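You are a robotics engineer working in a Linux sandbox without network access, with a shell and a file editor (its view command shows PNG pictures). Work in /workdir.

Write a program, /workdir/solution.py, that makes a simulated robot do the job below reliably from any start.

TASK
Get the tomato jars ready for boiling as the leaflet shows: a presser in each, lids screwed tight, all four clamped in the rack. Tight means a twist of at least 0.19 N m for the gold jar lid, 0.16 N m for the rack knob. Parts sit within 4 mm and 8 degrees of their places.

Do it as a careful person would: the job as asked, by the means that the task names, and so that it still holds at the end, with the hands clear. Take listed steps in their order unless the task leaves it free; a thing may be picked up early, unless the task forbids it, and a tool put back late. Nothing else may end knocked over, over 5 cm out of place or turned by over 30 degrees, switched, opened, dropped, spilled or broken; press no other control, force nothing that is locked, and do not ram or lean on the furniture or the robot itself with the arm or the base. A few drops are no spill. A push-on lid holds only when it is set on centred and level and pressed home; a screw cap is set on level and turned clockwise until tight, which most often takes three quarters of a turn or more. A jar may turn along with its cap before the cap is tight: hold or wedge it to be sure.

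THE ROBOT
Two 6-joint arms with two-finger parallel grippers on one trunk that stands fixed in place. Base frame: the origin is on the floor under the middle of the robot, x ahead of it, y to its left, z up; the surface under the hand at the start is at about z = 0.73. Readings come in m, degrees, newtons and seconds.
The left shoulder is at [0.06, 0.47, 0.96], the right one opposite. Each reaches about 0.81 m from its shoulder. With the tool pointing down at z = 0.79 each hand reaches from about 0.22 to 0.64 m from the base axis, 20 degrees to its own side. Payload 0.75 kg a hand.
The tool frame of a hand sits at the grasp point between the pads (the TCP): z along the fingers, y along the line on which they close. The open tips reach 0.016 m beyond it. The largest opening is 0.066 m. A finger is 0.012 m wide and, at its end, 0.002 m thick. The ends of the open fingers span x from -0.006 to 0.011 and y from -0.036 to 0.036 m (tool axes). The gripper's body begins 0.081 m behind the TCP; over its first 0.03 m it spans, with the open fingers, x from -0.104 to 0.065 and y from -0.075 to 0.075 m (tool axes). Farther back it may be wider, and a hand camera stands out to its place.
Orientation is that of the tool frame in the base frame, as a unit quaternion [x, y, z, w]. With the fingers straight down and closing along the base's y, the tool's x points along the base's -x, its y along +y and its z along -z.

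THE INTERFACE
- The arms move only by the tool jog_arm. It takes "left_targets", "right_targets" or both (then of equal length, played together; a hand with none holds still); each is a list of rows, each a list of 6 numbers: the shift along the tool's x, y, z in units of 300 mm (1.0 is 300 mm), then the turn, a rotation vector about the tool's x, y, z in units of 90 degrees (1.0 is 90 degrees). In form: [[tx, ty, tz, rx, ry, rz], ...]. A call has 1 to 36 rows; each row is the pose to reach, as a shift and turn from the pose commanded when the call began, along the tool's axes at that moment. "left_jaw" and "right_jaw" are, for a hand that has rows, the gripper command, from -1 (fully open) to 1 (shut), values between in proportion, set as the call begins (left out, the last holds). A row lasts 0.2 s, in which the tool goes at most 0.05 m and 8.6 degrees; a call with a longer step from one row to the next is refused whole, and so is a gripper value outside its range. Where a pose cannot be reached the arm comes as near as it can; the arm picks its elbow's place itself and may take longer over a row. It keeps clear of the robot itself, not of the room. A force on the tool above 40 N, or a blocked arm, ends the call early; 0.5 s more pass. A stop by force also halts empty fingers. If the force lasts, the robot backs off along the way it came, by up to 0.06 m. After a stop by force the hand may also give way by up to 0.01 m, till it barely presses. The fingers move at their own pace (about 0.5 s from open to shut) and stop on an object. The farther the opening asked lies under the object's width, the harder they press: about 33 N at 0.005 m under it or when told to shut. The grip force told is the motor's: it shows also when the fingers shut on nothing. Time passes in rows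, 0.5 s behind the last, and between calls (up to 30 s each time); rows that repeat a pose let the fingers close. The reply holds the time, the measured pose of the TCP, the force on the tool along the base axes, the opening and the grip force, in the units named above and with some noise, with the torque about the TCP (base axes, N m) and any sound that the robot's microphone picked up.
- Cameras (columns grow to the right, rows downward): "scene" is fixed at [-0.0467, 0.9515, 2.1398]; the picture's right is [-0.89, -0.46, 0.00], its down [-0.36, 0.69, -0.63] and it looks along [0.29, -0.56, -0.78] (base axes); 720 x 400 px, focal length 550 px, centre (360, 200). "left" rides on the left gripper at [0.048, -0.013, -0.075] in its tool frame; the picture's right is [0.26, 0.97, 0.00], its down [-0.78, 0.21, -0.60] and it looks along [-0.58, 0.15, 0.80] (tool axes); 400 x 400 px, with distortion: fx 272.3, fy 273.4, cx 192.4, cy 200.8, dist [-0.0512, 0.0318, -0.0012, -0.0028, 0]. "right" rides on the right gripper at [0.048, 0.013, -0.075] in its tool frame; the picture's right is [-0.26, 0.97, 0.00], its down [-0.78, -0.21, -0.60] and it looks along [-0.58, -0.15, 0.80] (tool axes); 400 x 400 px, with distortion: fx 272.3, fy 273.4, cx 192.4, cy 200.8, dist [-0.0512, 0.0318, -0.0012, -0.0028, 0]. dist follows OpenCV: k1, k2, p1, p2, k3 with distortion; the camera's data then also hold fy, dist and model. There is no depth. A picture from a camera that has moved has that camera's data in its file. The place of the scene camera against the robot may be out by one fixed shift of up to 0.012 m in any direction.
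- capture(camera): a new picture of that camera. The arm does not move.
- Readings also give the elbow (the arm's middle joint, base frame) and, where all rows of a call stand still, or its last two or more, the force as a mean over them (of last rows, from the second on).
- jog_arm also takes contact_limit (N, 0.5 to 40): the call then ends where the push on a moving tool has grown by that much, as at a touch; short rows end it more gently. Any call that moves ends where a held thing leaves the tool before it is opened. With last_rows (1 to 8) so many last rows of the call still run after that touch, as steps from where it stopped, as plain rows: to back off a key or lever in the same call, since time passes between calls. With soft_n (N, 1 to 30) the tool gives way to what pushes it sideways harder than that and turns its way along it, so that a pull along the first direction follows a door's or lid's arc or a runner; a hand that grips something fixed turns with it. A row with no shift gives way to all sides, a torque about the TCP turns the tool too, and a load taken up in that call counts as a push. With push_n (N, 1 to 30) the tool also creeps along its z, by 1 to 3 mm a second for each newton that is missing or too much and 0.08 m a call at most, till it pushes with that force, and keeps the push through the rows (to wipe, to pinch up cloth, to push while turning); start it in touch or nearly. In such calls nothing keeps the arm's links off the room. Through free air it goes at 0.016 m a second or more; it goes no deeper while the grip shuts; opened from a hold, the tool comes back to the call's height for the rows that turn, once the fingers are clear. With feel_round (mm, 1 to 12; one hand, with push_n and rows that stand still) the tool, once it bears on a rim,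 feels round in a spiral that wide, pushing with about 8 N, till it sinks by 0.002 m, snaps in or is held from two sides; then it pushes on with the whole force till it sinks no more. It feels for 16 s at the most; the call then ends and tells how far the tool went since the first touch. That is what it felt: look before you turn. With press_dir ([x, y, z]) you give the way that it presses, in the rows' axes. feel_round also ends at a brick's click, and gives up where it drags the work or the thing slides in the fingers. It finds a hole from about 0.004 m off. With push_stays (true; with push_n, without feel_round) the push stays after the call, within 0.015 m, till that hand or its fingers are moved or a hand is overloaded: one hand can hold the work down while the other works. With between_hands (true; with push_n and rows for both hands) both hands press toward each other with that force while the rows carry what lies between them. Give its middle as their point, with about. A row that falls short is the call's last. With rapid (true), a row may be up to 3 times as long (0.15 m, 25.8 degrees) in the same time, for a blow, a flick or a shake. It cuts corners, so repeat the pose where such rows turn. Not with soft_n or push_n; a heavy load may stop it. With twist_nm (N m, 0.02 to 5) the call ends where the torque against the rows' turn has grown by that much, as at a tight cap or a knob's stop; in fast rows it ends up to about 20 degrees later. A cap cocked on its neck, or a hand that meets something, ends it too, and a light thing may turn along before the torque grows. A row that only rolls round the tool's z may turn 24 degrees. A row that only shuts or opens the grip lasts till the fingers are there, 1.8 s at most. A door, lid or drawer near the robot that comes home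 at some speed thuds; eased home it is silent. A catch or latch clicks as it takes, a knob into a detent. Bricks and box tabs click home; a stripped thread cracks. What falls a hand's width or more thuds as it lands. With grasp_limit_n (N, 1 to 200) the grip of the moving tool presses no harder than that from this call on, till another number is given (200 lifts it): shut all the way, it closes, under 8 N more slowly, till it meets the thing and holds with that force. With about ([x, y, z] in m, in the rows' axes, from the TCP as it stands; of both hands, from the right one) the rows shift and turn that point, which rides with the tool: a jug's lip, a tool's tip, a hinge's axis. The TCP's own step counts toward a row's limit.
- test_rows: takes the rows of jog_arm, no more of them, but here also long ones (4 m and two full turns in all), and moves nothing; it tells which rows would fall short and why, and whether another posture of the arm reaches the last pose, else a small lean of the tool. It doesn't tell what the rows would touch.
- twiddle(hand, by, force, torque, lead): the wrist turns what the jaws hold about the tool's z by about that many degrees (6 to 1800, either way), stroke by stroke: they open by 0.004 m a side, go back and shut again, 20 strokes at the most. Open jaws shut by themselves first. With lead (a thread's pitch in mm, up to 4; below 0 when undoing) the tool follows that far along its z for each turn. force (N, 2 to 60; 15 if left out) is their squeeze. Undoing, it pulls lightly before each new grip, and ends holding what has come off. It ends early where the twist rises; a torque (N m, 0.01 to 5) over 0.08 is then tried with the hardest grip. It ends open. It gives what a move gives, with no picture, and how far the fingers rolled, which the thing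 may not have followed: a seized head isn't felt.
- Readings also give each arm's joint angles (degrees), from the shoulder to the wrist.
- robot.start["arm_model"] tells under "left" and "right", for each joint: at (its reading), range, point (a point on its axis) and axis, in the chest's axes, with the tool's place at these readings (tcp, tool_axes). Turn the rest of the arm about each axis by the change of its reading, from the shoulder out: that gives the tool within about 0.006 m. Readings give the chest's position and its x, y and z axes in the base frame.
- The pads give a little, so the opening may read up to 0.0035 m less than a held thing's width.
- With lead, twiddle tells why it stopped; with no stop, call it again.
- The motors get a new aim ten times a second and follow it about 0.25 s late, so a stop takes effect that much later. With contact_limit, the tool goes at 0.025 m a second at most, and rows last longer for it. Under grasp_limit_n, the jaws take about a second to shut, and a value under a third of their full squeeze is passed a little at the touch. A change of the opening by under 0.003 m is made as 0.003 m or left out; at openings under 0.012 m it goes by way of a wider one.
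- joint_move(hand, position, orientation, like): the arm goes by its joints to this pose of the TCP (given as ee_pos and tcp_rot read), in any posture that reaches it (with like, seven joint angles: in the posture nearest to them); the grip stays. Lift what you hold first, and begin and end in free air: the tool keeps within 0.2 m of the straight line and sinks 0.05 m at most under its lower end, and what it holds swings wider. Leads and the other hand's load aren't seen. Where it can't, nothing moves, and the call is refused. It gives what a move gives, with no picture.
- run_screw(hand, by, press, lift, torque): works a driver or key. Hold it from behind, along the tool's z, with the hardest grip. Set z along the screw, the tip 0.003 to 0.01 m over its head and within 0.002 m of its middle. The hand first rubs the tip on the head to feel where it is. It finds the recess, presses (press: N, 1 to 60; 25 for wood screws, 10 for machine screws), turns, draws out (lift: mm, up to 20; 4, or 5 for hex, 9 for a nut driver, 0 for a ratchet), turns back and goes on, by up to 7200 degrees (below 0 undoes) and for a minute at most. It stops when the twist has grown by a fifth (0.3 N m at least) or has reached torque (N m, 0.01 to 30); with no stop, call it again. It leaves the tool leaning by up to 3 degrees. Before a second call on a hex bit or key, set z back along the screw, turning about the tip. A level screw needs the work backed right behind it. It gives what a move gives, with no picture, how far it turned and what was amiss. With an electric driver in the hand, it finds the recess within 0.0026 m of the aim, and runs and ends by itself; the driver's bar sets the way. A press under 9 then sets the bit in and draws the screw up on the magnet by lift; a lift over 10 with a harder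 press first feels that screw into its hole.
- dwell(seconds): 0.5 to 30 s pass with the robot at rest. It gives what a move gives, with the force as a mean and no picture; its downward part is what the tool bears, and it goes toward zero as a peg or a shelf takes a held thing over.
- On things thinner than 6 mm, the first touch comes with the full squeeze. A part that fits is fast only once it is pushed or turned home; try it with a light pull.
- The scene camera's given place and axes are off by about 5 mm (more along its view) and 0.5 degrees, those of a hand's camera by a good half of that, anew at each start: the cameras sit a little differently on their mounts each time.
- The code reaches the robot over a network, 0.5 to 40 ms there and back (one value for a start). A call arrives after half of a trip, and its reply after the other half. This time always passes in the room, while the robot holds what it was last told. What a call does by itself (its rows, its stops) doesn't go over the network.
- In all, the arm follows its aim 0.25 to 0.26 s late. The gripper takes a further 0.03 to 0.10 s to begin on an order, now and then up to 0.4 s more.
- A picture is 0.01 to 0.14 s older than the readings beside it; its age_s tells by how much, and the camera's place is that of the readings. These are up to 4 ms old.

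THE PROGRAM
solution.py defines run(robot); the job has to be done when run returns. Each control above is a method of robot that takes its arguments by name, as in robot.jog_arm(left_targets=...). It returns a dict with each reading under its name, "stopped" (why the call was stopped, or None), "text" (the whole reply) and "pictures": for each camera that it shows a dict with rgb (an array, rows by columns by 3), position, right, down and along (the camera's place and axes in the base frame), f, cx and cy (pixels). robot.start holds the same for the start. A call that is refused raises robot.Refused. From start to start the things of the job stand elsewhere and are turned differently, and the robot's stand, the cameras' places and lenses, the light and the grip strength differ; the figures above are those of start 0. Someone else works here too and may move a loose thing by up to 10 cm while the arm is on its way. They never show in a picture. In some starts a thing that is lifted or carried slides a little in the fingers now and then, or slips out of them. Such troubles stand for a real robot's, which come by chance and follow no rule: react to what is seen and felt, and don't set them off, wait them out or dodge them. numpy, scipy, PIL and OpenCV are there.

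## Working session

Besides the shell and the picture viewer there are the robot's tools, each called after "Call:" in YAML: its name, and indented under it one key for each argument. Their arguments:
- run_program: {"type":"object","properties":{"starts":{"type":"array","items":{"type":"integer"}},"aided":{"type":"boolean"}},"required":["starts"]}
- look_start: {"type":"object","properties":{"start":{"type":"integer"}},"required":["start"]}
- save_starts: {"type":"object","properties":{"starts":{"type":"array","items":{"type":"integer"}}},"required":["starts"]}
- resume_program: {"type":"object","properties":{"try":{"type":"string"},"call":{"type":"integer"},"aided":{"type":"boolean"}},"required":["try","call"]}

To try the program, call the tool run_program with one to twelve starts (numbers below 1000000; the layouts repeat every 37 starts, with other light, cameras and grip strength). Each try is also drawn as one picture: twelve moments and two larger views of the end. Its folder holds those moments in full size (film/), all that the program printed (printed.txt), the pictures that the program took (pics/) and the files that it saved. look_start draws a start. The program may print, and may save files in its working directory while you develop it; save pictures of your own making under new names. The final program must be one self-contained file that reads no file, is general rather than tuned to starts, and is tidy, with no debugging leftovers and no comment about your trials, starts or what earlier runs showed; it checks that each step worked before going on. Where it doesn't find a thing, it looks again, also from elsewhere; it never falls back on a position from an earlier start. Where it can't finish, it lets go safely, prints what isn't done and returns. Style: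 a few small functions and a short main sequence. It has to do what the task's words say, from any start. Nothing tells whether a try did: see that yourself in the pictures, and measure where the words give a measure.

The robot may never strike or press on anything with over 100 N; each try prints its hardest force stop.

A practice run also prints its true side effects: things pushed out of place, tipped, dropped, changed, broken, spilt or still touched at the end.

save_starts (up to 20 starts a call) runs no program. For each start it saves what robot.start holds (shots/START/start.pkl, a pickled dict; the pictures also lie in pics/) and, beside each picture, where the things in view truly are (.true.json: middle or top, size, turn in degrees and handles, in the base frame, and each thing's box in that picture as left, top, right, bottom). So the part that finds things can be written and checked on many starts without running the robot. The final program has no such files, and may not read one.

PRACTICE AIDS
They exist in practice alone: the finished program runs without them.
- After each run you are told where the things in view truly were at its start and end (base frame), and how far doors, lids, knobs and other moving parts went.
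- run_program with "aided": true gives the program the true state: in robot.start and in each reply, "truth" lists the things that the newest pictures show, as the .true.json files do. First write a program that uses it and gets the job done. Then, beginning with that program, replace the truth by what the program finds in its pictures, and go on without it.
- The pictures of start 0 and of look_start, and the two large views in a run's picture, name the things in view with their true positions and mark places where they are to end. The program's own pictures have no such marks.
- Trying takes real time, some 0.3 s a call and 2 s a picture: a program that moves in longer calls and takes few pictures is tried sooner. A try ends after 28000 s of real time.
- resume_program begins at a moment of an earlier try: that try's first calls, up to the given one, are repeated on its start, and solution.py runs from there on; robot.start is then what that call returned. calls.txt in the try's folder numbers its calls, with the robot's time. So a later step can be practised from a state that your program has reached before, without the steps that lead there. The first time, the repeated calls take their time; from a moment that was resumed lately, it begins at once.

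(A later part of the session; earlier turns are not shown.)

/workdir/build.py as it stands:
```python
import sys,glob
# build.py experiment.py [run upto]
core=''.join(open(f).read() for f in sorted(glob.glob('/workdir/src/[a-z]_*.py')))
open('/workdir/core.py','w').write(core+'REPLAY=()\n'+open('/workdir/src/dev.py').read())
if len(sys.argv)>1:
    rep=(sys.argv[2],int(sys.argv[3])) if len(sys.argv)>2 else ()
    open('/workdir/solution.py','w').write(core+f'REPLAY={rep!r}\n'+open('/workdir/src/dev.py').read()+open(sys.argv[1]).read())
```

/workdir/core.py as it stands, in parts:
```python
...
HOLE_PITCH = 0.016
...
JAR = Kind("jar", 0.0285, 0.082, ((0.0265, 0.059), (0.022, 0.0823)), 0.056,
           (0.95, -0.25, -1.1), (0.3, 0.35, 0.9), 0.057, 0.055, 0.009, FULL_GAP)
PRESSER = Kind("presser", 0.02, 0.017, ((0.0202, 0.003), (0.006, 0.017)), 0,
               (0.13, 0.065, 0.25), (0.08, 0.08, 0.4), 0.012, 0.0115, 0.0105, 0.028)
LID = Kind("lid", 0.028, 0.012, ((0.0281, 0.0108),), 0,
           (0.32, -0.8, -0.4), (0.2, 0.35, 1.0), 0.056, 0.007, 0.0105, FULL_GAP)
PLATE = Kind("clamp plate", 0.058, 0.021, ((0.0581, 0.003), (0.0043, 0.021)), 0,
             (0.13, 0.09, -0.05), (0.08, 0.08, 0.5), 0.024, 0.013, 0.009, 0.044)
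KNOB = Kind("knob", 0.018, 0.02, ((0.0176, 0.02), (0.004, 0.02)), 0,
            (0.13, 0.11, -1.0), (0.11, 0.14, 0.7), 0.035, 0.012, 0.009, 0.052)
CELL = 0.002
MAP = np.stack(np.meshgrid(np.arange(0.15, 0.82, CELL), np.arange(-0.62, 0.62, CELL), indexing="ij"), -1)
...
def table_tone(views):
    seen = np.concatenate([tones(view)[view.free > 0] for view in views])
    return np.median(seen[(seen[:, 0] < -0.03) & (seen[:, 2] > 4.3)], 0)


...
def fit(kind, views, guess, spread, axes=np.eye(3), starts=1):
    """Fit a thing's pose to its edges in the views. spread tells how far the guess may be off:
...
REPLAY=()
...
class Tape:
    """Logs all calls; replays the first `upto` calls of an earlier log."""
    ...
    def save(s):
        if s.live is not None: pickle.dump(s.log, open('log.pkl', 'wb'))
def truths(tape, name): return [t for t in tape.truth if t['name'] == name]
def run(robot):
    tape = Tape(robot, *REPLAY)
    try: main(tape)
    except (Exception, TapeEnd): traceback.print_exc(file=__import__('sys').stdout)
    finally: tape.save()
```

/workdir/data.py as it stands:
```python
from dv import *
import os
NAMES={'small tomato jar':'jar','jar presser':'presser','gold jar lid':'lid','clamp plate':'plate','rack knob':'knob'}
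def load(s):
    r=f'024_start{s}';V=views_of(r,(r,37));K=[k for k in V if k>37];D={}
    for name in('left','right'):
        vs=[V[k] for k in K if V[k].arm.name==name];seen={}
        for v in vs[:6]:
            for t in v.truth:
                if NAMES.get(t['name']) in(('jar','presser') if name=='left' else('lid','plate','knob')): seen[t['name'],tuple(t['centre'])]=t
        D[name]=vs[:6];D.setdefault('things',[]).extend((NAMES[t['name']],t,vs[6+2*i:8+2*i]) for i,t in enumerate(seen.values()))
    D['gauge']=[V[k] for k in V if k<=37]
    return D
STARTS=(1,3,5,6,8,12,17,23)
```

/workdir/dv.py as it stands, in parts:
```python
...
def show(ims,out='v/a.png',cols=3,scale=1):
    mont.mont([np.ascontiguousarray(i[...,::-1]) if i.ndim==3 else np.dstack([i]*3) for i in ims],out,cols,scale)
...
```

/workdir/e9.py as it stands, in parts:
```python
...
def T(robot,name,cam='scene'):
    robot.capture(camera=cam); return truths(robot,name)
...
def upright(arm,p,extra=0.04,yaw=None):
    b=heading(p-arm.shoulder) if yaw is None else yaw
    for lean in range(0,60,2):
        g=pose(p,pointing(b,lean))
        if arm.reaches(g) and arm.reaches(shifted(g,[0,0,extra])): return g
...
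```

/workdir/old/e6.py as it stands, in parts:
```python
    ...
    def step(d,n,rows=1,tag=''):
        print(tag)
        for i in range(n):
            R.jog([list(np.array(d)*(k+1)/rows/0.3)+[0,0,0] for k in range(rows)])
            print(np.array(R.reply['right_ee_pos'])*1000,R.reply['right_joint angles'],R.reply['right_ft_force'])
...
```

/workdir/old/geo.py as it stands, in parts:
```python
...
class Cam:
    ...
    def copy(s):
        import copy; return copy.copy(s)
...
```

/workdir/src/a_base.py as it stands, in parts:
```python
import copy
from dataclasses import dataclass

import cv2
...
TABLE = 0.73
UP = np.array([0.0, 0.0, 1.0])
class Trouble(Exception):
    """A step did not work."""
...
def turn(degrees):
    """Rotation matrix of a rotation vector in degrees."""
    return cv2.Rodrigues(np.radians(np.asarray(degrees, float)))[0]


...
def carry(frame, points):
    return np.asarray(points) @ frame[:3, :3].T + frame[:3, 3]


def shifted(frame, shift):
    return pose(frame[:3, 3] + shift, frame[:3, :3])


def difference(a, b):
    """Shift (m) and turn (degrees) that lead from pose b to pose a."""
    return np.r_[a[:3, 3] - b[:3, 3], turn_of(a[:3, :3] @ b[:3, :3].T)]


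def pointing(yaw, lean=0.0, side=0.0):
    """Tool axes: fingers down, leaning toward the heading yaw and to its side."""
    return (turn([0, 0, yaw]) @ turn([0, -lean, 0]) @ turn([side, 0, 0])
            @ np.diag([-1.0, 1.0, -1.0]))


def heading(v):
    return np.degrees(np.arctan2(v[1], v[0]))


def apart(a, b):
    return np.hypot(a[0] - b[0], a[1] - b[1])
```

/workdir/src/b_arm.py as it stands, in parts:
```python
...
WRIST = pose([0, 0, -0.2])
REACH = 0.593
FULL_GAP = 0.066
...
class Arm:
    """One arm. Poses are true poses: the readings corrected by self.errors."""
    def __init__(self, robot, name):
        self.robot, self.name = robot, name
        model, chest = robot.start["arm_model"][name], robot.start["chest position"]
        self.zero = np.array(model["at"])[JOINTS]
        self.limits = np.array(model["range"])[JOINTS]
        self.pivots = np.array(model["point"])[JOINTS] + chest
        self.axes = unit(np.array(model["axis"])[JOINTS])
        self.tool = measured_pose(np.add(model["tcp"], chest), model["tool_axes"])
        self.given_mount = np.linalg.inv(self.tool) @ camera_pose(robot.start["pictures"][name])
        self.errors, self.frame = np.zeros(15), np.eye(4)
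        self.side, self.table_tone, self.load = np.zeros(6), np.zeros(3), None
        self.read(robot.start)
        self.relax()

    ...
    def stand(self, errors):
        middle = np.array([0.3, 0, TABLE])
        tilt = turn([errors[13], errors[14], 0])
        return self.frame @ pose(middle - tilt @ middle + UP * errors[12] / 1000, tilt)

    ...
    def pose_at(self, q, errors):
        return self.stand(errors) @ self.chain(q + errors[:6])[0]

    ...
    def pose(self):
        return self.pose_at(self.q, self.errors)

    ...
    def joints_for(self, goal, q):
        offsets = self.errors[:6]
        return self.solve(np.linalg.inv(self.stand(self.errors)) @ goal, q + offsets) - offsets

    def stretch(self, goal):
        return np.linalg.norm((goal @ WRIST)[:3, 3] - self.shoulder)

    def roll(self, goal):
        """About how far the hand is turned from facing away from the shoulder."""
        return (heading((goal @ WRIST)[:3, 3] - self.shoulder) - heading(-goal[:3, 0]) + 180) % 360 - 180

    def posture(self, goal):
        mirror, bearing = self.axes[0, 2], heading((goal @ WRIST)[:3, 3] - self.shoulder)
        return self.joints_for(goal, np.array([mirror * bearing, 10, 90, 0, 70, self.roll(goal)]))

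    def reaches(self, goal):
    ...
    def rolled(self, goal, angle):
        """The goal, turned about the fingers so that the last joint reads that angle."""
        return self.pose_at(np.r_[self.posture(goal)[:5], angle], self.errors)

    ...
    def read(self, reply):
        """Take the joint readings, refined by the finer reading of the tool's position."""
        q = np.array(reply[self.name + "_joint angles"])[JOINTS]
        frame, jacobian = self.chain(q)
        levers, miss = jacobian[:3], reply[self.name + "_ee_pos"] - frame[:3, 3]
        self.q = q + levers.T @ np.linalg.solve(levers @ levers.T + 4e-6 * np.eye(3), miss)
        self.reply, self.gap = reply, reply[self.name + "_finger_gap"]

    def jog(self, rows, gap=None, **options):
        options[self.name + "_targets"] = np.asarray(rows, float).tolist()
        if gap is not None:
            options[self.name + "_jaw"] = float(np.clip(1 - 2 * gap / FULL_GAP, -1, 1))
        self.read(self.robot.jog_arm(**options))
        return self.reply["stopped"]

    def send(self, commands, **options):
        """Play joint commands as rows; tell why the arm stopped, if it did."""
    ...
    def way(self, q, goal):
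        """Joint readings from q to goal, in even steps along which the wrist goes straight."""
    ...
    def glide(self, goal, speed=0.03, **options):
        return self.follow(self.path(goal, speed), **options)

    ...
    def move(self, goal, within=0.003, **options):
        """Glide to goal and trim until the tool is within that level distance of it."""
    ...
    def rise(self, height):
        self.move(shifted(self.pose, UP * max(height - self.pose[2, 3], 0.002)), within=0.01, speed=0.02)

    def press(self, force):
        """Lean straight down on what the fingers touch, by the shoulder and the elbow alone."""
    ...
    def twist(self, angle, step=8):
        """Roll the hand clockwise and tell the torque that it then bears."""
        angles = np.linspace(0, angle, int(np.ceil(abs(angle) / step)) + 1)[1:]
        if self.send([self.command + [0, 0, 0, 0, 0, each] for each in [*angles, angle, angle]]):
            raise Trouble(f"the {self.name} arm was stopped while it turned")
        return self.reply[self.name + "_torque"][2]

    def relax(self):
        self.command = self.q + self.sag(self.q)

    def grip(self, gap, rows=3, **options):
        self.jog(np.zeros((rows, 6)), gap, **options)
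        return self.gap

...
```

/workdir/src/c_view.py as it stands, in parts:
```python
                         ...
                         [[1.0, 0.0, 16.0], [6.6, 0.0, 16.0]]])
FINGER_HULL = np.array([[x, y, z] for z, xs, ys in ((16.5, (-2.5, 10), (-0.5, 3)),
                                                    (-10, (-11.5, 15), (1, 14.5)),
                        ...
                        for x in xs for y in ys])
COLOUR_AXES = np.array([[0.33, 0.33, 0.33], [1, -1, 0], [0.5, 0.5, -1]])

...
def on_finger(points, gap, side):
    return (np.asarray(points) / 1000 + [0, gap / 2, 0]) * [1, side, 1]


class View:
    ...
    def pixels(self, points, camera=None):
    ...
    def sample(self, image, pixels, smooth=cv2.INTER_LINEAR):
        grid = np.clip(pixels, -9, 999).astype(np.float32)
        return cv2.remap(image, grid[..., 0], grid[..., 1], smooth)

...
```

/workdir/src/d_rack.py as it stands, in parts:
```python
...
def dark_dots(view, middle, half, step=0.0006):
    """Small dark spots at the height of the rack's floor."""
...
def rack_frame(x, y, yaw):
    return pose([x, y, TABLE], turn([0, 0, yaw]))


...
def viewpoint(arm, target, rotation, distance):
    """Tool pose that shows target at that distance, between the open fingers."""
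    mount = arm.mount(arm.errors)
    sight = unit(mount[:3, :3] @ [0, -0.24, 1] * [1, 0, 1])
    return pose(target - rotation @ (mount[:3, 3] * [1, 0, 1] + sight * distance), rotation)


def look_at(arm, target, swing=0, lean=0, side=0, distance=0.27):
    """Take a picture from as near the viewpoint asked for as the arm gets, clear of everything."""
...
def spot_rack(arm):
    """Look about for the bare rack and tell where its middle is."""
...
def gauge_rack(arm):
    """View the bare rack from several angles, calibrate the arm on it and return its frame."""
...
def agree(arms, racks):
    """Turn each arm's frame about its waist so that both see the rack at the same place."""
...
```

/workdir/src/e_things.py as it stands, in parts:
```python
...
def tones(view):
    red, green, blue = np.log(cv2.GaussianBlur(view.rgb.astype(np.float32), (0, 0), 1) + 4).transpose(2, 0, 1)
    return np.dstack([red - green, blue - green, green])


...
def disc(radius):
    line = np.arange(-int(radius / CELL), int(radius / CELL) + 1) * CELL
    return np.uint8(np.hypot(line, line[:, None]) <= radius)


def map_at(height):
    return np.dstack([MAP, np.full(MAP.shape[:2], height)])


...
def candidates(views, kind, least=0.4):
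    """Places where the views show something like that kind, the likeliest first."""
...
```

```bash
cd /workdir && python - <<'EOF'
s=open('src/b_arm.py').read()
s=s.replace('''        mirror, bearing = self.axes[0, 2], heading((goal @ WRIST)[:3, 3] - self.shoulder)
        return self.joints_for(goal, np.array([mirror * bearing, 10, 90, 0, 70, self.roll(goal)]))
''','''        bearing = heading((goal @ WRIST)[:3, 3] - self.shoulder)
        return self.joints_for(goal, np.array([self.mirror * bearing, 10, 90, 0, 70, self.mirror * self.roll(goal)]))
''').replace('''so that the last joint reads that angle."""
        return self.pose_at(np.r_[self.posture(goal)[:5], angle], self.errors)''','''so that the last joint stands at that clockwise angle."""
        return self.pose_at(np.r_[self.posture(goal)[:5], self.mirror * angle], self.errors)''')
s=s.replace("angles = np.linspace(0, angle, int(np.ceil(abs(angle) / step)) + 1)[1:]\n        if self.send([self.command + [0, 0, 0, 0, 0, each] for each in [*angles, angle, angle]]):","angles = np.r_[np.linspace(0, angle, int(np.ceil(abs(angle) / step)) + 1)[1:], angle, angle]\n        if self.send(self.command + np.outer(angles, [0, 0, 0, 0, 0, self.mirror])):")
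s=s.replace("        self.tool = measured","        self.mirror = np.sign(self.axes[0, 2])\n        self.tool = measured")
open('src/b_arm.py','w').write(s)
EOF
cat > src/f_bench.py <<'EOF'


# ---------------------------------------------------------------- what stands where

CUPS = np.array([(1, -1, 0), (-1, -1, 0), (1, 1, 0), (-1, 1, 0)]) * 0.046
PARTS = {PLATE: 1, JAR: 4, LID: 4, KNOB: 1, PRESSER: 4}
SURVEY = [(0.26, 0.08), (0.48, 0.15), (0.68, 0.15), (0.68, 0.4), (0.48, 0.4), (0.28, 0.33)]
WORK_SPOT = np.array([0.3, 0, TABLE])
BOARD_TOP, BOARD_COLOUR = TABLE + 0.008, (0.365, -0.2)
CLUTTER_TOP = TABLE + 0.075
PLINTH_FRONT, PLINTH_TOP = 0.185, TABLE + 0.105
ON_TABLE, UNMOVED, IN_RACK = (6, 6, 5, 12, 12), (2, 2, 0.5, 0.5, 0.5), (1.5, 1.5, 2, 3, 3)


@dataclass(eq=False)
class Thing:
    kind: Kind
    place: np.ndarray

    @property
    def foot(self):
        return self.place[:3, 3]

    @property
    def tilt(self):
        return np.degrees(np.arccos(min(self.place[2, 2], 1)))


class Bench:
    """The arms and all that they know of the table."""

    def __init__(self, robot):
        self.arms = Arm(robot, "left"), Arm(robot, "right")
        self.rack, self.ground = None, None
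        self.loose, self.packed = [], {}

    def other(self, arm):
        return self.arms[arm is self.arms[0]]

    def arm_for(self, point):
        """The arm nearer to that point, once the other is out of its way."""
        arm = min(self.arms, key=lambda arm: apart(arm.shoulder, point))
        park(self.other(arm))
        return arm

    def seat(self, kind, cup):
        """Where a thing of that kind belongs, over that cup or (None) on the post."""
        if (JAR, cup) in self.packed:
            middle = self.packed[JAR, cup].foot
        else:
            middle = self.rack.foot if cup is None else carry(self.rack.place, CUPS[cup])
        return np.r_[middle[:2], TABLE + kind.seat]

    def shift_rack(self, place):
        change = place @ np.linalg.inv(self.rack.place)
        for thing in self.rack, *self.packed.values():
            thing.place = change @ thing.place

    def heights(self, without=()):
        """Map of how high things stand."""
        heights = self.ground.copy()
        for thing in self.rack, *self.packed.values(), *self.loose:
            if thing not in without:
                points = carry(thing.place, body_points(thing.kind))
                np.maximum.at(heights, cells(points), points[:, 2])
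        return cv2.morphologyEx(heights, cv2.MORPH_CLOSE, disc(CELL))


def cells(points):
    return tuple(np.clip(np.int32((points[:, :2] - MAP[0, 0]) / CELL + 0.5), 0, np.array(MAP.shape[:2]) - 1).T)


def block(low, high, step):
    lines = [np.linspace(a, b, int(np.ceil((b - a) / step)) + 1) for a, b in zip(low, high)]
    return np.stack(np.meshgrid(*lines), -1).reshape(-1, 3)


@cache
def body_points(kind):
    parts = []
    for radius, top in kind.body:
        flat = block((-radius, -radius, 0), (radius, radius, 0), CELL)
        flat = flat[np.hypot(*flat.T[:2]) <= radius]
        parts += [flat + UP * height for height in np.linspace(0, top, 4)]
    return np.concatenate(parts)


@cache
def hand_points(gap):
    """Points that fill the fingers, the camera and the gripper's body (tool axes)."""
    parts = [block(low, high, 7) / 1000 for low, high in HAND_BLOCKS]
    for z in np.arange(16, -76, -4):
        x0, x1, y0, y1 = (np.interp(-z, -FINGER_SECTIONS[:, 0], column) for column in FINGER_SECTIONS.T[1:])
        parts += [on_finger(block((x0, y0, z), (x1, y1, z), 5), gap, side) for side in (-1, 1)]
    return np.concatenate(parts)


def park(arm):
    """Wait at the side, with the work spot in view."""
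    goal = viewpoint(arm, WORK_SPOT, pointing(90 * arm.mirror, 25), 0.46)
    if np.abs(difference(goal, arm.pose) / [1, 1, 1, 500, 500, 500]).max() > 0.03:
        if arm.pose[2, 3] < SAFE_HEIGHT:
            arm.rise(SAFE_HEIGHT)
        arm.move(goal, within=0.02, gap=FULL_GAP)


def calibrate_arms(bench):
    racks = []
    for arm in bench.arms:
        park(bench.other(arm))
        racks.append(gauge_rack(arm))
    park(bench.arms[1])
    if apart(spot_rack(bench.arms[0]), racks[0][:3, 3]) > 0.006:
        raise Trouble("the rack moved while it was measured")
    bench.rack = Thing(RACK, agree(bench.arms, racks))


def measure_rack(bench, views, wide=False):
    """Find the rack by its rim and its turn by its holes; tell whether the views show it."""
    guesses = [bench.rack.foot] + (candidates(views, RACK, 0.2)[:2] if wide else [])
    place, support = max((fit(RACK, views, pose([*guess[:2], TABLE]), (4, 4, 0.3, 0.1, 0.1), starts=1 + 5 * wide)
                          for guess in guesses), key=lambda each: each[1])
    log("rack", place[:2, 3] * 1000, round(support, 2))
    if support < 0.35:
        return False
    dots = np.concatenate([dark_dots(view, place[:3, 3], RACK.radius) for view in views]) - place[:2, 3]
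    nodes = dots[np.hypot(*dots.T) < 5.5 * HOLE_PITCH] @ [1, 1j] / HOLE_PITCH
    yaws = heading(bench.rack.place[:3, 0]) + np.arange(-45, 45, 0.2)
    turned = np.exp(-1j * np.radians(yaws))[:, None] * nodes
    hits = np.exp(-np.abs(turned - turned.round()) ** 2 / 0.08 ** 2).sum(1)
    bench.shift_rack(rack_frame(*place[:2, 3], yaws[hits.argmax() if hits.max() > 8 else len(yaws) // 2]))
    return True


def inspect_rack(bench, arm):
    """Look closely at the rack, and farther round if it is gone from its place. Returns the views."""
    for _ in range(3):
        views = [look_at(arm, bench.rack.foot + 0.04 * UP, swing, lean, distance=0.22)
                 for swing, lean in ((35, 10), (-35, -5))]
        if measure_rack(bench, views):
            return views
        measure_rack(bench, [look_at(arm, bench.rack.foot, swing, distance=0.36) for swing in (-40, 0, 40)], True)
    raise Trouble("the rack could not be found again")


def ground_heights(views, things):
    """Map of the bare table, the boards, the robot's plinth and whatever else stands about."""
    def shown(colour, height):
        seen = np.zeros(MAP.shape[:2], bool)
        for view in views:
            off = np.linalg.norm((tones(view) - view.arm.table_tone)[..., :2] - colour, axis=2)
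            mask = cv2.morphologyEx(np.uint8(off < 0.065) & view.free, cv2.MORPH_OPEN, np.ones((5, 5)))
            seen |= view.sample(mask, view.pixels(map_at(height)), cv2.INTER_NEAREST) > 0
        return seen

    bare, board = shown((0, 0), TABLE), shown(BOARD_COLOUR, BOARD_TOP)
    clutter = ~bare & ~board
    for thing in things:
        distances = np.linalg.norm(MAP - thing.foot[:2], axis=2)
        clutter &= distances > thing.kind.radius + 0.02
        bare |= (distances < RACK.radius) & (thing.kind is RACK)
    nearest = ndimage.distance_transform_edt(~bare & ~board, return_distances=False, return_indices=True)
    heights = np.where(board[tuple(nearest)], BOARD_TOP, TABLE).astype(np.float32)
    clutter = cv2.dilate(cv2.morphologyEx(np.uint8(clutter), cv2.MORPH_OPEN, disc(0.022)), disc(0.008))
    heights[clutter > 0] = CLUTTER_TOP
    heights[MAP[..., 0] < PLINTH_FRONT] = PLINTH_TOP
    return heights


def survey(bench):
    """Look over the whole table and note the rack and the parts that are not yet in it."""
    views = []
    for arm in bench.arms:
        park(bench.other(arm))
        views += [look_at(arm, np.array([x, -arm.mirror * y, TABLE]), lean=-10, distance=0.36) for x, y in SURVEY]
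    measure_rack(bench, views, True)
    bench.loose = [thing for thing in bench.loose if apart(thing.foot, bench.rack.foot) < RACK.radius]
    for kind, count in PARTS.items():
        found = [Thing(kind, pose(spot)) for spot in candidates(views, kind, 0.3)
                 if all(apart(spot, thing.foot) > thing.kind.radius + 0.5 * kind.radius
                        for thing in (bench.rack, *bench.loose))]
        known = sum(thing.kind is kind for thing in (*bench.packed.values(), *bench.loose))
        bench.loose += found[:max(count - known, 0)]
    bench.ground = ground_heights(views, [bench.rack, *bench.loose])
    log("survey", [(t.kind.name[0], *np.int32(t.foot[:2] * 1000).tolist()) for t in bench.loose])


def refit(thing, views, spread, starts=1, least=0.5):
    """Correct the thing's pose by the views; tell whether they show it."""
    place, support = fit(thing.kind, views, thing.place, spread, starts=starts)
    log("  fit", thing.kind.name, place[:3, 3] * 1000, round(Thing(thing.kind, place).tilt, 1), round(support, 2))
    if support > least:
        thing.place = place
    return support > least


def examine(arm, thing):
    """Measure a loose thing from close by."""
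    aim = carry(thing.place, UP * thing.kind.height / 2)
    views = [look_at(arm, aim, swing, lean, distance=0.15) for swing, lean in ((30, 15), (-30, -10))]
    if not refit(thing, views, ON_TABLE, starts=16):
        raise Trouble(f"a {thing.kind.name} is no longer where it was")
    if thing.tilt > 35:
        raise Trouble(f"a {thing.kind.name} has fallen over")
    if thing.tilt < 3:
        middle = carry(thing.place, UP * thing.kind.rings[0][1])
        thing.place = pose(middle - UP * thing.kind.rings[0][1])
EOF
cat > src/g_handling.py <<'EOF'


# ---------------------------------------------------------------- picking and putting

MARGINS = (0.002, 0.004, 0.008, 0.012)
OVER_ALL = TABLE + RACK.height + 0.018
PAD_MIDDLE = 0.003


def opening(kind, play=0.02):
    return min(kind.width + play, FULL_GAP)


def widened(heights):
    return [cv2.dilate(heights, disc(margin)) for margin in MARGINS]


def sinking(heights, tool, points):
    """How deep the points of a hand at that pose are in the map."""
    points = carry(tool, points)
    return np.max(heights[cells(points)] - points[:, 2])


def hold(kind, lean):
    """Pose of a gripped thing in the tool's axes."""
    axes = pointing(0, lean)
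    return np.linalg.inv(pose(UP * kind.grip_height - axes @ [PAD_MIDDLE, 0, kind.grip_depth], axes))


def best_turn(arm, maps, place, held, gap):
    """Of the tool poses that have the held thing at place, the roomiest and easiest, and its merit."""
    options = []
    for yaw in range(0, 360, 8):
        tool = place @ pose(rotation=turn(UP * yaw)) @ np.linalg.inv(held)
        high = shifted(tool, UP * max(OVER_ALL - place[2, 3], 0.03))
        if arm.stretch(high) < REACH and abs(arm.roll(tool)) < 160:
            room = sum(sinking(each, tool, hand_points(gap)) < 0.001 for each in maps)
            strain = 150 * max(arm.stretch(tool) - 0.55, 0) + abs(arm.roll(tool)) / 60
            options.append(((-np.inf, 0, 5, 8, 10)[room] - strain, tool, high))
    for merit, tool, high in sorted(options, key=lambda each: -each[0]):
        if arm.reaches(tool) and arm.reaches(high):
            return merit, tool
    return -np.inf, None


def maps_around(bench, thing, point):
    """Maps of what the hand must avoid at that point: all but the thing and the stack it goes on."""
    stack = [each for each in (bench.rack, *bench.packed.values()) if apart(each.foot, point) < 0.012]
    return widened(bench.heights([thing, *stack]))


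def plan_grasp(bench, arm, thing, target, most_lean):
    """Tool pose for a grip that suits both the thing's place and the target, or None."""
    ends = [(maps_around(bench, thing, place[:3, 3]), place, opening(thing.kind, play))
            for place, play in ((thing.place, 0.02), (pose(target), 0.007))]
    best = -np.inf, None
    for lean in range(0, most_lean + 1, 4):
        (first, tool), (second, _) = (best_turn(arm, maps, place, hold(thing.kind, lean), gap)
                                      for maps, place, gap in ends)
        if first + second - lean / 8 > best[0]:
            best = first + second - lean / 8, tool, lean
    log("  plan", best[::2])
    return best[1]


def travel(bench, arm, goal, **options):
    """Go to goal, no higher than needed to pass over everything."""
    points = hand_points(FULL_GAP if arm.load is None else opening(arm.load.kind))
    if arm.load:
        points = np.r_[points, carry(arm.held, body_points(arm.load.kind)[::3])]
    heights = cv2.dilate(bench.heights([arm.load]), disc(0.014))
    high = [shifted(end, UP * (max(arm.pose[2, 3], goal[2, 3]) - end[2, 3])) for end in (arm.pose, goal)]
    poses = [arm.pose_at(q, arm.errors) for q in arm.way(arm.joints_for(high[0], arm.q), high[1])]
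    level = max(each[2, 3] + sinking(heights, each, points) for each in poses) + 0.012
    if arm.pose[2, 3] < level - 0.002:
        arm.rise(level)
    if goal[2, 3] < level:
        arm.move(shifted(goal, UP * (level - goal[2, 3])), within=0.004, speed=0.02)
    arm.move(goal, speed=0.02, **options)


def pick(bench, arm, thing, tool):
    """Close in on the thing with a last look, grip it and lift it clear."""
    kind, held = thing.kind, np.linalg.inv(tool) @ thing.place
    clear = thing.place[:3, 2] * (kind.height - kind.grip_height + 0.02)
    travel(bench, arm, shifted(tool, clear), within=0.001)
    view = arm.look()
    if not (measure_rack(bench, [view]) if kind is RACK else refit(thing, [view], UNMOVED)):
        raise Trouble(f"a {kind.name} is no longer where it was")
    tool = shifted(tool, carry(thing.place, UP * kind.grip_height) - carry(tool @ held, UP * kind.grip_height))
    arm.move(shifted(tool, clear * 0.7), within=0.0008, speed=0.005, gap=opening(kind))
    arm.move(tool, within=0.001, speed=0.008)
    if not -0.004 < arm.grip(0) - kind.width < 0.002:
        raise Trouble(f"the grip on a {kind.name} failed")
    gripped = np.linalg.inv(arm.pose) @ thing.place
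    arm.load, arm.held = thing, pose(gripped[:3, 3] * [1, 0, 1], gripped[:3, :3])
    log("  gripped", round(arm.gap * 1000, 1), carry(arm.held, UP * kind.grip_height) * 1000)


def check_hold(arm):
    """See how the load sits in the fingers now."""
    kind, view = arm.load.kind, arm.look()
    if abs(arm.gap - kind.width) > 0.004:
        raise Trouble(f"a {kind.name} slipped out of the fingers")
    place, support = fit(kind, [view], view.tool @ arm.held, (3, 0.4, 3, 1, 5), view.tool[:3, :3], starts=24)
    held = np.linalg.inv(view.tool) @ place
    log("  held", difference(held, arm.held) * [1000, 1000, 1000, 1, 1, 1], round(support, 2))
    if support > 0.5:
        arm.held = held


def hover(bench, arm, target, height):
    """Bring the load's foot that high over the target, upright. Returns the tool's pose for the target."""
    maps, gap = maps_around(bench, arm.load, target), opening(arm.load.kind, 0.007)
    for look in range(3):
        _, tool = best_turn(arm, maps, pose(target), arm.held, gap)
        if tool is None:
            raise Trouble(f"the {arm.name} arm cannot put a {arm.load.kind.name} there")
        if look == 0:
            travel(bench, arm, shifted(tool, UP * height), within=0.002)
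        if arm.load.kind is not RACK:
            check_hold(arm)
        load = arm.pose @ arm.held
        righting = turn(np.degrees(np.cross(load[:3, 2], UP)))
        tool = pose(target, righting @ load[:3, :3]) @ np.linalg.inv(arm.held)
        if Thing(arm.load.kind, load).tilt < 3:
            break
        arm.move(shifted(tool, UP * height), within=0.002, speed=0.01)
    return tool


def lower(arm, height, overshoot):
    """Lower the load straight down until its foot is at that height; tell how far it stays above."""
    foot = (arm.pose @ arm.held)[2, 3]
    if arm.glide(shifted(arm.pose, UP * (height - overshoot - foot)), speed=0.003):
        arm.relax()
    return (arm.pose @ arm.held)[2, 3] - height


def release(arm):
    thing, arm.load = arm.load, None
    arm.grip(opening(thing.kind, 0.007))
    arm.rise(max(SAFE_HEIGHT, arm.pose[2, 3] + 0.04))
    return thing


def free_spot(bench, thing, near, margin, without=()):
    """The place on the bare table nearest to near that has that margin round the thing."""
    bare = np.uint8(bench.heights([thing, *bench.packed.values(), *without]) < TABLE + 0.001)
    roomy = cv2.distanceTransform(bare, cv2.DIST_L2, cv2.DIST_MASK_PRECISE) * CELL > thing.kind.radius + margin
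    if not roomy.any():
        raise Trouble("there is no room on the table")
    return np.r_[MAP[roomy][np.linalg.norm(MAP[roomy] - near[:2], axis=1).argmin()], TABLE]


def side_spot(bench, arm, thing):
    return free_spot(bench, thing, WORK_SPOT - [0, 0.27 * arm.mirror, 0], 0.035)


def set_down(bench, arm, spot):
    arm.move(shifted(hover(bench, arm, spot, 0.015), UP * 0.008), within=0.002, speed=0.005)
    lower(arm, spot[2], 0.003)
    release(arm).place = pose(spot)


def set_aside(bench, arm, thing):
    """Stand a thing on the bare table, where the arm has it easy."""
    spot = side_spot(bench, arm, thing)
    tool = plan_grasp(bench, arm, thing, spot, 60)
    if tool is None:
        raise Trouble(f"a {thing.kind.name} cannot be gripped where it is")
    pick(bench, arm, thing, tool)
    set_down(bench, arm, spot)


def insert(arm, seat):
    """Let the load into its seat, feeling for the way in if it catches on the edge."""
    kind = arm.load.kind
    entry = TABLE + kind.entry
    if lower(arm, entry - 0.006, 0.003) > 0.0035:
        log("  caught", (arm.pose @ arm.held)[:3, 3] * 1000)
        arm.jog(np.zeros((10, 6)), push_n=8, feel_round=4, press_dir=(-arm.pose[2, :3]).tolist())
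        arm.relax()
        if (arm.pose @ arm.held)[2, 3] > entry - 0.0025:
            raise Trouble(f"a {kind.name} does not go into its seat")
    if kind.entry - kind.seat > 0.01 and lower(arm, seat[2], 0.003) > 0.005:
        raise Trouble(f"a {kind.name} does not go all the way down")
    log("  down", ((arm.pose @ arm.held)[:3, 3] - seat) * 1000, arm.reply[arm.name + "_ft_force"])
EOF
cat > src/h_job.py <<'EOF'


# ---------------------------------------------------------------- the steps of the job

FINGERTIPS = 0.016
STROKE = 324
LID_PRESS, LID_TORQUE, LID_PITCH = 35, 0.24, 0.004
KNOB_PRESS, KNOB_TORQUE = 6, 0.21


def fetch_rack(bench):
    """Have the rack stand where the wrists can turn straight over it."""
    spot = free_spot(bench, bench.rack, WORK_SPOT, 0.005, bench.loose)
    if apart(spot, bench.rack.foot) < 0.025:
        return
    for thing in [each for each in bench.loose if apart(each.foot, spot) < RACK.radius + each.kind.radius + 0.005]:
        arm = bench.arm_for(thing.foot)
        examine(arm, thing)
        set_aside(bench, arm, thing)
    arm = bench.arm_for(bench.rack.foot)
    inspect_rack(bench, arm)
    tool = plan_grasp(bench, arm, bench.rack, spot, RACK.lean)
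    if tool is None:
        raise Trouble("the rack cannot be gripped where it is")
    start = bench.rack.place
    pick(bench, arm, bench.rack, tool)
    goal = shifted(arm.pose, spot - start[:3, 3])
    if bench.packed:
        arm.glide(goal, speed=0.008)
    else:
        travel(bench, arm, shifted(goal, UP * 0.015))
        lower(arm, TABLE, 0.003)
    bench.shift_rack(pose(spot, start[:3, :3]))
    release(arm)
    bench.rack_views = arm, inspect_rack(bench, arm)


def view_rack(bench, arm):
    """Fresh views of the rack by that arm, with the rack at its work spot."""
    if bench.rack_views[0] is not arm:
        bench.rack_views = arm, inspect_rack(bench, arm)
    return bench.rack_views[1]


def rack_unmoved(bench, arm):
    """Whether the waiting arm still sees the rack where it was."""
    place, support = fit(RACK, [bench.other(arm).look()], bench.rack.place, (2, 2, 1, 0.2, 0.2))
    log("  watch", (place[:3, 3] - bench.rack.foot) * 1000, round(support, 2))
    return support > 0.25 and apart(place[:3, 3], bench.rack.foot) < 0.008


def pack(bench, kind, cup=None):
    """Put a loose thing of that kind into its seat, and see that it is there."""
    if cup is not None and kind is not JAR and (JAR, cup) not in bench.packed:
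        raise Trouble("the jar is missing")
    fetch_rack(bench)
    things = [thing for thing in bench.loose if thing.kind is kind]
    if not things:
        raise Trouble(f"no {kind.name} is to be seen")
    thing = min(things, key=lambda thing: min(apart(arm.shoulder, thing.foot) for arm in bench.arms)
                * (apart(thing.foot, bench.rack.foot) > RACK.radius))
    arm = bench.arm_for(thing.foot)
    views = view_rack(bench, arm)
    if (JAR, cup) in bench.packed and not refit(bench.packed[JAR, cup], views, IN_RACK, 4, 0.4):
        raise Trouble("a jar is not in its cup")
    seat = bench.seat(kind, cup)
    examine(arm, thing)
    tool = plan_grasp(bench, arm, thing, seat, kind.lean)
    if tool is None:
        set_aside(bench, arm, thing)
        return pack(bench, kind, cup)
    pick(bench, arm, thing, tool)
    tool = hover(bench, arm, seat, kind.entry - kind.seat + 0.014)
    if not rack_unmoved(bench, arm):
        raise Trouble("the rack has moved")
    arm.move(shifted(tool, UP * (kind.entry - kind.seat + 0.004)), within=0.0005, speed=0.005)
    log("  over", ((arm.pose @ arm.held)[:3, 3] - seat) * 1000)
    insert(arm, seat)
    release(arm).place = pose(seat)
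    bench.rack_views = arm, inspect_rack(bench, arm)
    seen = refit(thing, bench.rack_views[1], IN_RACK, 8, 0.4)
    miss = thing.foot - bench.seat(kind, cup)
    if not seen or thing.tilt > 6 or np.hypot(*miss[:2]) > 0.004 or miss[2] > 0.004:
        raise Trouble(f"a {kind.name} does not sit right")
    bench.loose.remove(thing)
    bench.packed[kind, cup] = thing


def start_of_stroke(arm, point):
    return arm.rolled(pose(point, pointing(heading(point - arm.shoulder))), -STROKE / 2)


def wrist_friction(arm):
    """What the torque reads while the wrist turns in free air."""
    arm.twist(-8)
    return np.mean([arm.twist(2) for _ in range(5)][1:])


def screw(arm, force, torque, step):
    """One clockwise stroke under that push; tell whether it met and kept up that torque."""
    readings = []
    while arm.mirror * arm.q[5] < STROKE / 2 - 1:
        arm.press(force)
        near = readings and readings[-1] > torque
        readings.append(arm.twist(min(step / 3 if near else step, STROKE / 2 - arm.mirror * arm.q[5])))
        if len(readings) >= 4 and np.mean(readings[-4:]) > torque and readings[-1] > torque:
            break
    else:
        log("  stroke", np.array(readings), arm.pose[:3, 3] * 1000)
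        return False
    log("  tight", np.array(readings), arm.pose[:3, 3] * 1000)
    return True


def tighten_lid(bench, cup):
    """Turn the lid with both fingertips pressed on its top. The push also holds the jar still."""
    if (LID, cup) not in bench.packed:
        raise Trouble("the lid is missing")
    fetch_rack(bench)
    lid = bench.packed[LID, cup]
    arm = bench.arm_for(lid.foot)
    if not refit(lid, view_rack(bench, arm), IN_RACK, 4):
        raise Trouble("a lid is not on its jar")
    bench.rack_views = None, None
    tool = start_of_stroke(arm, carry(lid.place, UP * LID.height) + UP * FINGERTIPS)
    travel(bench, arm, shifted(tool, UP * 0.02), gap=0.044)
    friction = wrist_friction(arm)
    log("  friction", round(friction, 3))
    if not rack_unmoved(bench, arm):
        raise Trouble("the rack has moved")
    for _ in range(4):
        arm.move(shifted(tool, UP * 0.006), within=0.0008, speed=0.005)
        arm.glide(shifted(arm.pose, UP * (tool[2, 3] - 0.002 - arm.pose[2, 3])), speed=0.003)
        tight = screw(arm, LID_PRESS, friction + LID_TORQUE, 27)
        arm.press(0)
        tool[2, 3] = arm.pose[2, 3]
        arm.rise(tool[2, 3] + 0.012)
        if tight:
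            arm.rise(SAFE_HEIGHT)
            seen = refit(lid, view_rack(bench, arm), IN_RACK, 4)
            if seen and lid.tilt < 3 and lid.foot[2] < TABLE + LID.seat - LID_PITCH / 2:
                return
            break
    raise Trouble("a lid does not get tight")


def tighten_knob(bench):
    """Run the knob down the post, stroke by stroke, until it clamps the plate."""
    if (KNOB, None) not in bench.packed:
        raise Trouble("the knob is missing")
    knob = bench.packed[KNOB, None]
    arm = bench.arm_for(knob.foot)
    if not refit(knob, view_rack(bench, arm), IN_RACK, 4, 0.4):
        raise Trouble("the knob is not on the post")
    bench.rack_views = None, None
    tool = start_of_stroke(arm, np.r_[knob.foot[:2], TABLE + KNOB.seat + FINGERTIPS])
    travel(bench, arm, shifted(tool, UP * 0.04), gap=opening(KNOB, 0.014))
    friction = wrist_friction(arm)
    log("  friction", round(friction, 3))
    if not rack_unmoved(bench, arm):
        raise Trouble("the rack has moved")
    for _ in range(12):
        arm.move(tool, within=0.0008, speed=0.008)
        if abs(arm.grip(0) - KNOB.width) > 0.004:
            raise Trouble("the grip on the knob failed")
        tight = screw(arm, KNOB_PRESS, friction + KNOB_TORQUE, 9)
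        arm.press(0)
        arm.grip(opening(KNOB, 0.014))
        if tight:
            arm.rise(SAFE_HEIGHT + 0.02)
            if refit(knob, view_rack(bench, arm), IN_RACK, 4, 0.4) and knob.foot[2] < TABLE + PLATE.seat + PLATE.height + 0.003:
                return
            break
    raise Trouble("the knob does not get tight")


def let_go(bench):
    """Put down what the hands still hold, and lift them clear."""
    for arm in bench.arms:
        arm.relax()
        if arm.load and abs(arm.gap - arm.load.kind.width) < 0.004:
            with suppress(Trouble, arm.robot.Refused):
                set_down(bench, arm, side_spot(bench, arm, arm.load))
        arm.load = None
        with suppress(Trouble, arm.robot.Refused):
            arm.grip(min(arm.gap + 0.008, FULL_GAP))
            if arm.pose[2, 3] < SAFE_HEIGHT:
                arm.rise(SAFE_HEIGHT)
    bench.rack_views = None, None


def achieve(bench, step, *details):
    """Do a step; after a trouble, let go, look everything over and try again."""
    for attempt in range(4):
        try:
            if attempt and bench.ground is not None:
                survey(bench)
            log("==", step.__name__, [getattr(d, "name", d) for d in details])
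            step(bench, *details)
            return True
        except (Trouble, bench.arms[0].robot.Refused) as trouble:
            print(f"Trouble: {trouble}")
            let_go(bench)
    return False


def main(robot):
    bench = Bench(robot)
    steps = [("measuring the rack", calibrate_arms), ("looking over the table", survey)]
    steps += [(f"{kind.name} {cup + 1}", pack, kind, cup) for kind in (JAR, PRESSER, LID) for cup in range(4)]
    steps += [(f"tightening lid {cup + 1}", tighten_lid, cup) for cup in range(4)]
    steps += [(kind.name, pack, kind) for kind in (PLATE, KNOB)] + [("tightening the knob", tighten_knob)]
    do_steps(bench, steps)
EOF
python - <<'EOF'
s=open('src/a_base.py').read()
s=s.replace("from dataclasses import dataclass\n","from contextlib import suppress\nfrom dataclasses import dataclass\nfrom functools import cache\n");open('src/a_base.py','w').write(s)
s=open('src/c_view.py').read()
a=s.index('FINGER_HULL =');b=s.index('COLOUR_AXES')
s=s[:a]+'''# Sections of a finger (z, x from and to, y from and to), and boxes round the rest of the hand.
FINGER_SECTIONS = np.array([[16.5, -2.5, 10, -0.5, 3], [-10, -11.5, 15, 1, 14.5],
                            [-30, -19, 20, 3, 22], [-48, -27, 27, 6, 29]])
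FINGER_HULL = np.array([[x, y, z] for z, *sides in FINGER_SECTIONS for x in sides[:2] for y in sides[2:]])
HAND_BLOCKS = [((31, -37, -106), (82, 37, -58)), ((-32, -80, -100), (32, 80, -70)),
               ((-118, -42, -160), (-30, 42, -80))]
'''+s[b:];open('src/c_view.py','w').write(s)
s=open('src/f_bench.py').read()
s=s.replace("self.rack, self.ground = None, None","self.rack, self.ground, self.rack_views = None, None, (None, None)");open('src/f_bench.py','w').write(s)
s=open('src/b_arm.py').read()
s=s.replace("self.side, self.table_tone, self.load = np.zeros(6), np.zeros(3), None","self.side, self.table_tone = np.zeros(6), np.zeros(3)\n        self.load, self.held = None, None");open('src/b_arm.py','w').write(s)
EOF
```

```text
(no output)
```

```bash
cd /workdir && python - <<'EOF'
s=open('src/dev.py').read()
a=s.index('def run(robot)')
s=s[:a]+'''TAPE=[None];BASE=[0]
def log(*a): print(TAPE[0].n+BASE[0] if TAPE[0] else '',*a)
KINDS={k.name:k for k in(RACK,JAR,PRESSER,LID,PLATE,KNOB)}
def dump_state(obj,path):
    class P(pickle.Pickler):
        def persistent_id(s,o): return 'tape' if isinstance(o,Tape) else o.name if isinstance(o,Kind) else None
    with open(path,'wb') as f: P(f).dump(obj)
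def load_state(path,tape=None):
    class U(pickle.Unpickler):
        def persistent_load(s,i): return tape if i=='tape' else KINDS[i]
        def find_class(s,m,n): return globals()[n] if n in('Bench','Arm','View','Thing') else super().find_class(m,n)
    return U(open(path,'rb')).load()
def plain(o):
    """classes of this module may not be importable: store them by name"""
    import copyreg
    return o
def do_steps(bench,steps,first=0):
    tape=TAPE[0]
    for i,(name,step,*details) in enumerate(steps):
        if i<first: continue
        t0=time.time()
        if not achieve(bench,step,*details):
            print('Not done:',name);break
        if tape.live is not None: dump_state((i+1,bench),f'state_{tape.n+BASE[0]}.pkl')
        log('done',name,'%.0fs'%(time.time()-t0))
        if STOP and name==STOP: break
    for arm in bench.arms: park(arm)
def run(robot):
    import sys,types
    m=types.ModuleType('solution');m.__dict__.update(globals());sys.modules['solution']=m
    for c in(Bench,Arm,View,Thing): c.__module__='solution'
    tape=TAPE[0]=Tape(robot,*REPLAY)
    try:
        if RESUME:
            first,bench=load_state(f'/workdir/runs/{RESUME[0]}/state_{RESUME[1]}.pkl',tape);BASE[0]=RESUME[1]
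            do_steps(bench,job_steps(),first)
        else: main(tape)
    except (Exception, TapeEnd): traceback.print_exc(file=sys.stdout)
    finally: tape.save()
'''
s=s.replace('''def plain(o):
    """classes of this module may not be importable: store them by name"""
    import copyreg
    return o
''','')
open('src/dev.py','w').write(s)
s=open('src/h_job.py').read()
s=s.replace('''def main(robot):
    bench = Bench(robot)
''','''def job_steps():
''').replace('''    do_steps(bench, steps)
''','''    return steps


def main(robot):
    do_steps(Bench(robot), job_steps())
''');open('src/h_job.py','w').write(s)
open('build.py','w').write('''import sys,glob
# build.py [go [resume=RUN:N] [stop=NAME] [exp=FILE]]
core=''.join(open(f).read() for f in sorted(glob.glob('/workdir/src/[a-z]_*.py')))
dev=open('/workdir/src/dev.py').read()
open('/workdir/core.py','w').write(core+'REPLAY=();RESUME=();STOP=None\\n'+dev)
if len(sys.argv)>1:
    o=dict(a.split('=') for a in sys.argv[2:])
    res=(o['resume'].split(':')[0],int(o['resume'].split(':')[1])) if 'resume' in o else ()
    open('/workdir/solution.py','w').write(core+f'REPLAY=();RESUME={res!r};STOP={o.get("stop")!r}\\n'+dev+(open(o['exp']).read() if 'exp' in o else ''))
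''')
EOF
python build.py; cat > t36.py <<'EOF'
from data import *
ims=[]
for s in STARTS:
    D=load(s);V=D['left']+D['right']
    for a in('left','right'): D[a][0].arm.table_tone=table_tone(D[a])
    t=[t for v in V for t in v.truth if t['name']=='boiling rack'][0]
    b=Bench.__new__(Bench);b.rack=Thing(RACK,rack_frame(t['centre'][0]+0.05,t['centre'][1]+0.05,10));b.packed={};b.loose=[]
    t0=time.time();measure_rack(b,V,True);print(t['centre'],t['yaw']%90,heading(b.rack.place[:3,0])%90)
    G=[v for v in D['gauge'] if v.arm.name=='left'][1:3]
    measure_rack(b,G);print(heading(b.rack.place[:3,0])%90)
    for kind,count in PARTS.items():
        found=[Thing(kind,pose(spot)) for spot in candidates(V,kind,0.3) if all(apart(spot,th.foot)>th.kind.radius+0.5*kind.radius for th in(b.rack,*b.loose))]
        b.loose+=found[:count];print(kind.name,len(found),end=' ')
    b.ground=ground_heights(V,[b.rack,*b.loose]);H=b.heights();print('%.1fs'%(time.time()-t0))
    ims.append(cv2.applyColorMap(np.uint8(np.sqrt((H[::-1,::-1]-0.729)/0.13)*255),cv2.COLORMAP_JET)[...,::-1])
show(ims,cols=3)
EOF
python t36.py
```

```text
 rack [514.35  -3.7 ] 0.81
[0.517, -0.003, 0.794] 88.0 87.60000000000046
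 rack [514.94  -3.66] 0.83
87.8000000000011
clamp plate 2 jar 4 lid 4 knob 2 presser 12 6.6s
 rack [463.99  16.52] 0.83
[0.462, 0.016, 0.794] 89.0 89.00000000000048
 rack [464.32  16.4 ] 0.83
89.00000000000112
clamp plate 4 jar 4 lid 4 knob 1 presser 14 6.7s
 rack [507.1  -93.35] 0.8
[0.51, -0.093, 0.794] 88.0 88.00000000000047
 rack [507.31 -93.36] 0.82
87.6000000000011
clamp plate 1 jar 4 lid 4 knob 1 presser 12 6.8s
 rack [437.63 -98.77] 0.8
[0.441, -0.101, 0.794] 88.0 88.40000000000047
 rack [438.02 -98.74] 0.82
88.60000000000112
clamp plate 4 jar 4 lid 4 knob 1 presser 14 6.6s
 rack [539.17 -44.42] 0.75
[0.533, -0.042, 0.794] 0.0 89.60000000000049
 rack [539.31 -43.84] 0.8
89.00000000000112
clamp plate 2 jar 4 lid 4 knob 1 presser 9 6.5s
 rack [478.64   2.31] 0.85
[0.48, 0.005, 0.794] 0.0 89.60000000000049
 rack [479.1    2.26] 0.84
89.80000000000113
clamp plate 4 jar 4 lid 4 knob 2 presser 13 6.7s
 rack [486.22   5.99] 0.84
[0.487, 0.004, 0.794] 85.0 85.60000000000043
 rack [486.26   6.18] 0.85
85.20000000000107
clamp plate 5 jar 4 lid 4 knob 1 presser 15 6.6s
 rack [552.29  12.97] 0.8
[0.542, 0.004, 0.794] 0.0 0.8000000000005087
 rack [551.94  12.88] 0.85
0.8000000000011482
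clamp plate 3 jar 4 lid 4 knob 2 presser 12 6.6s
```

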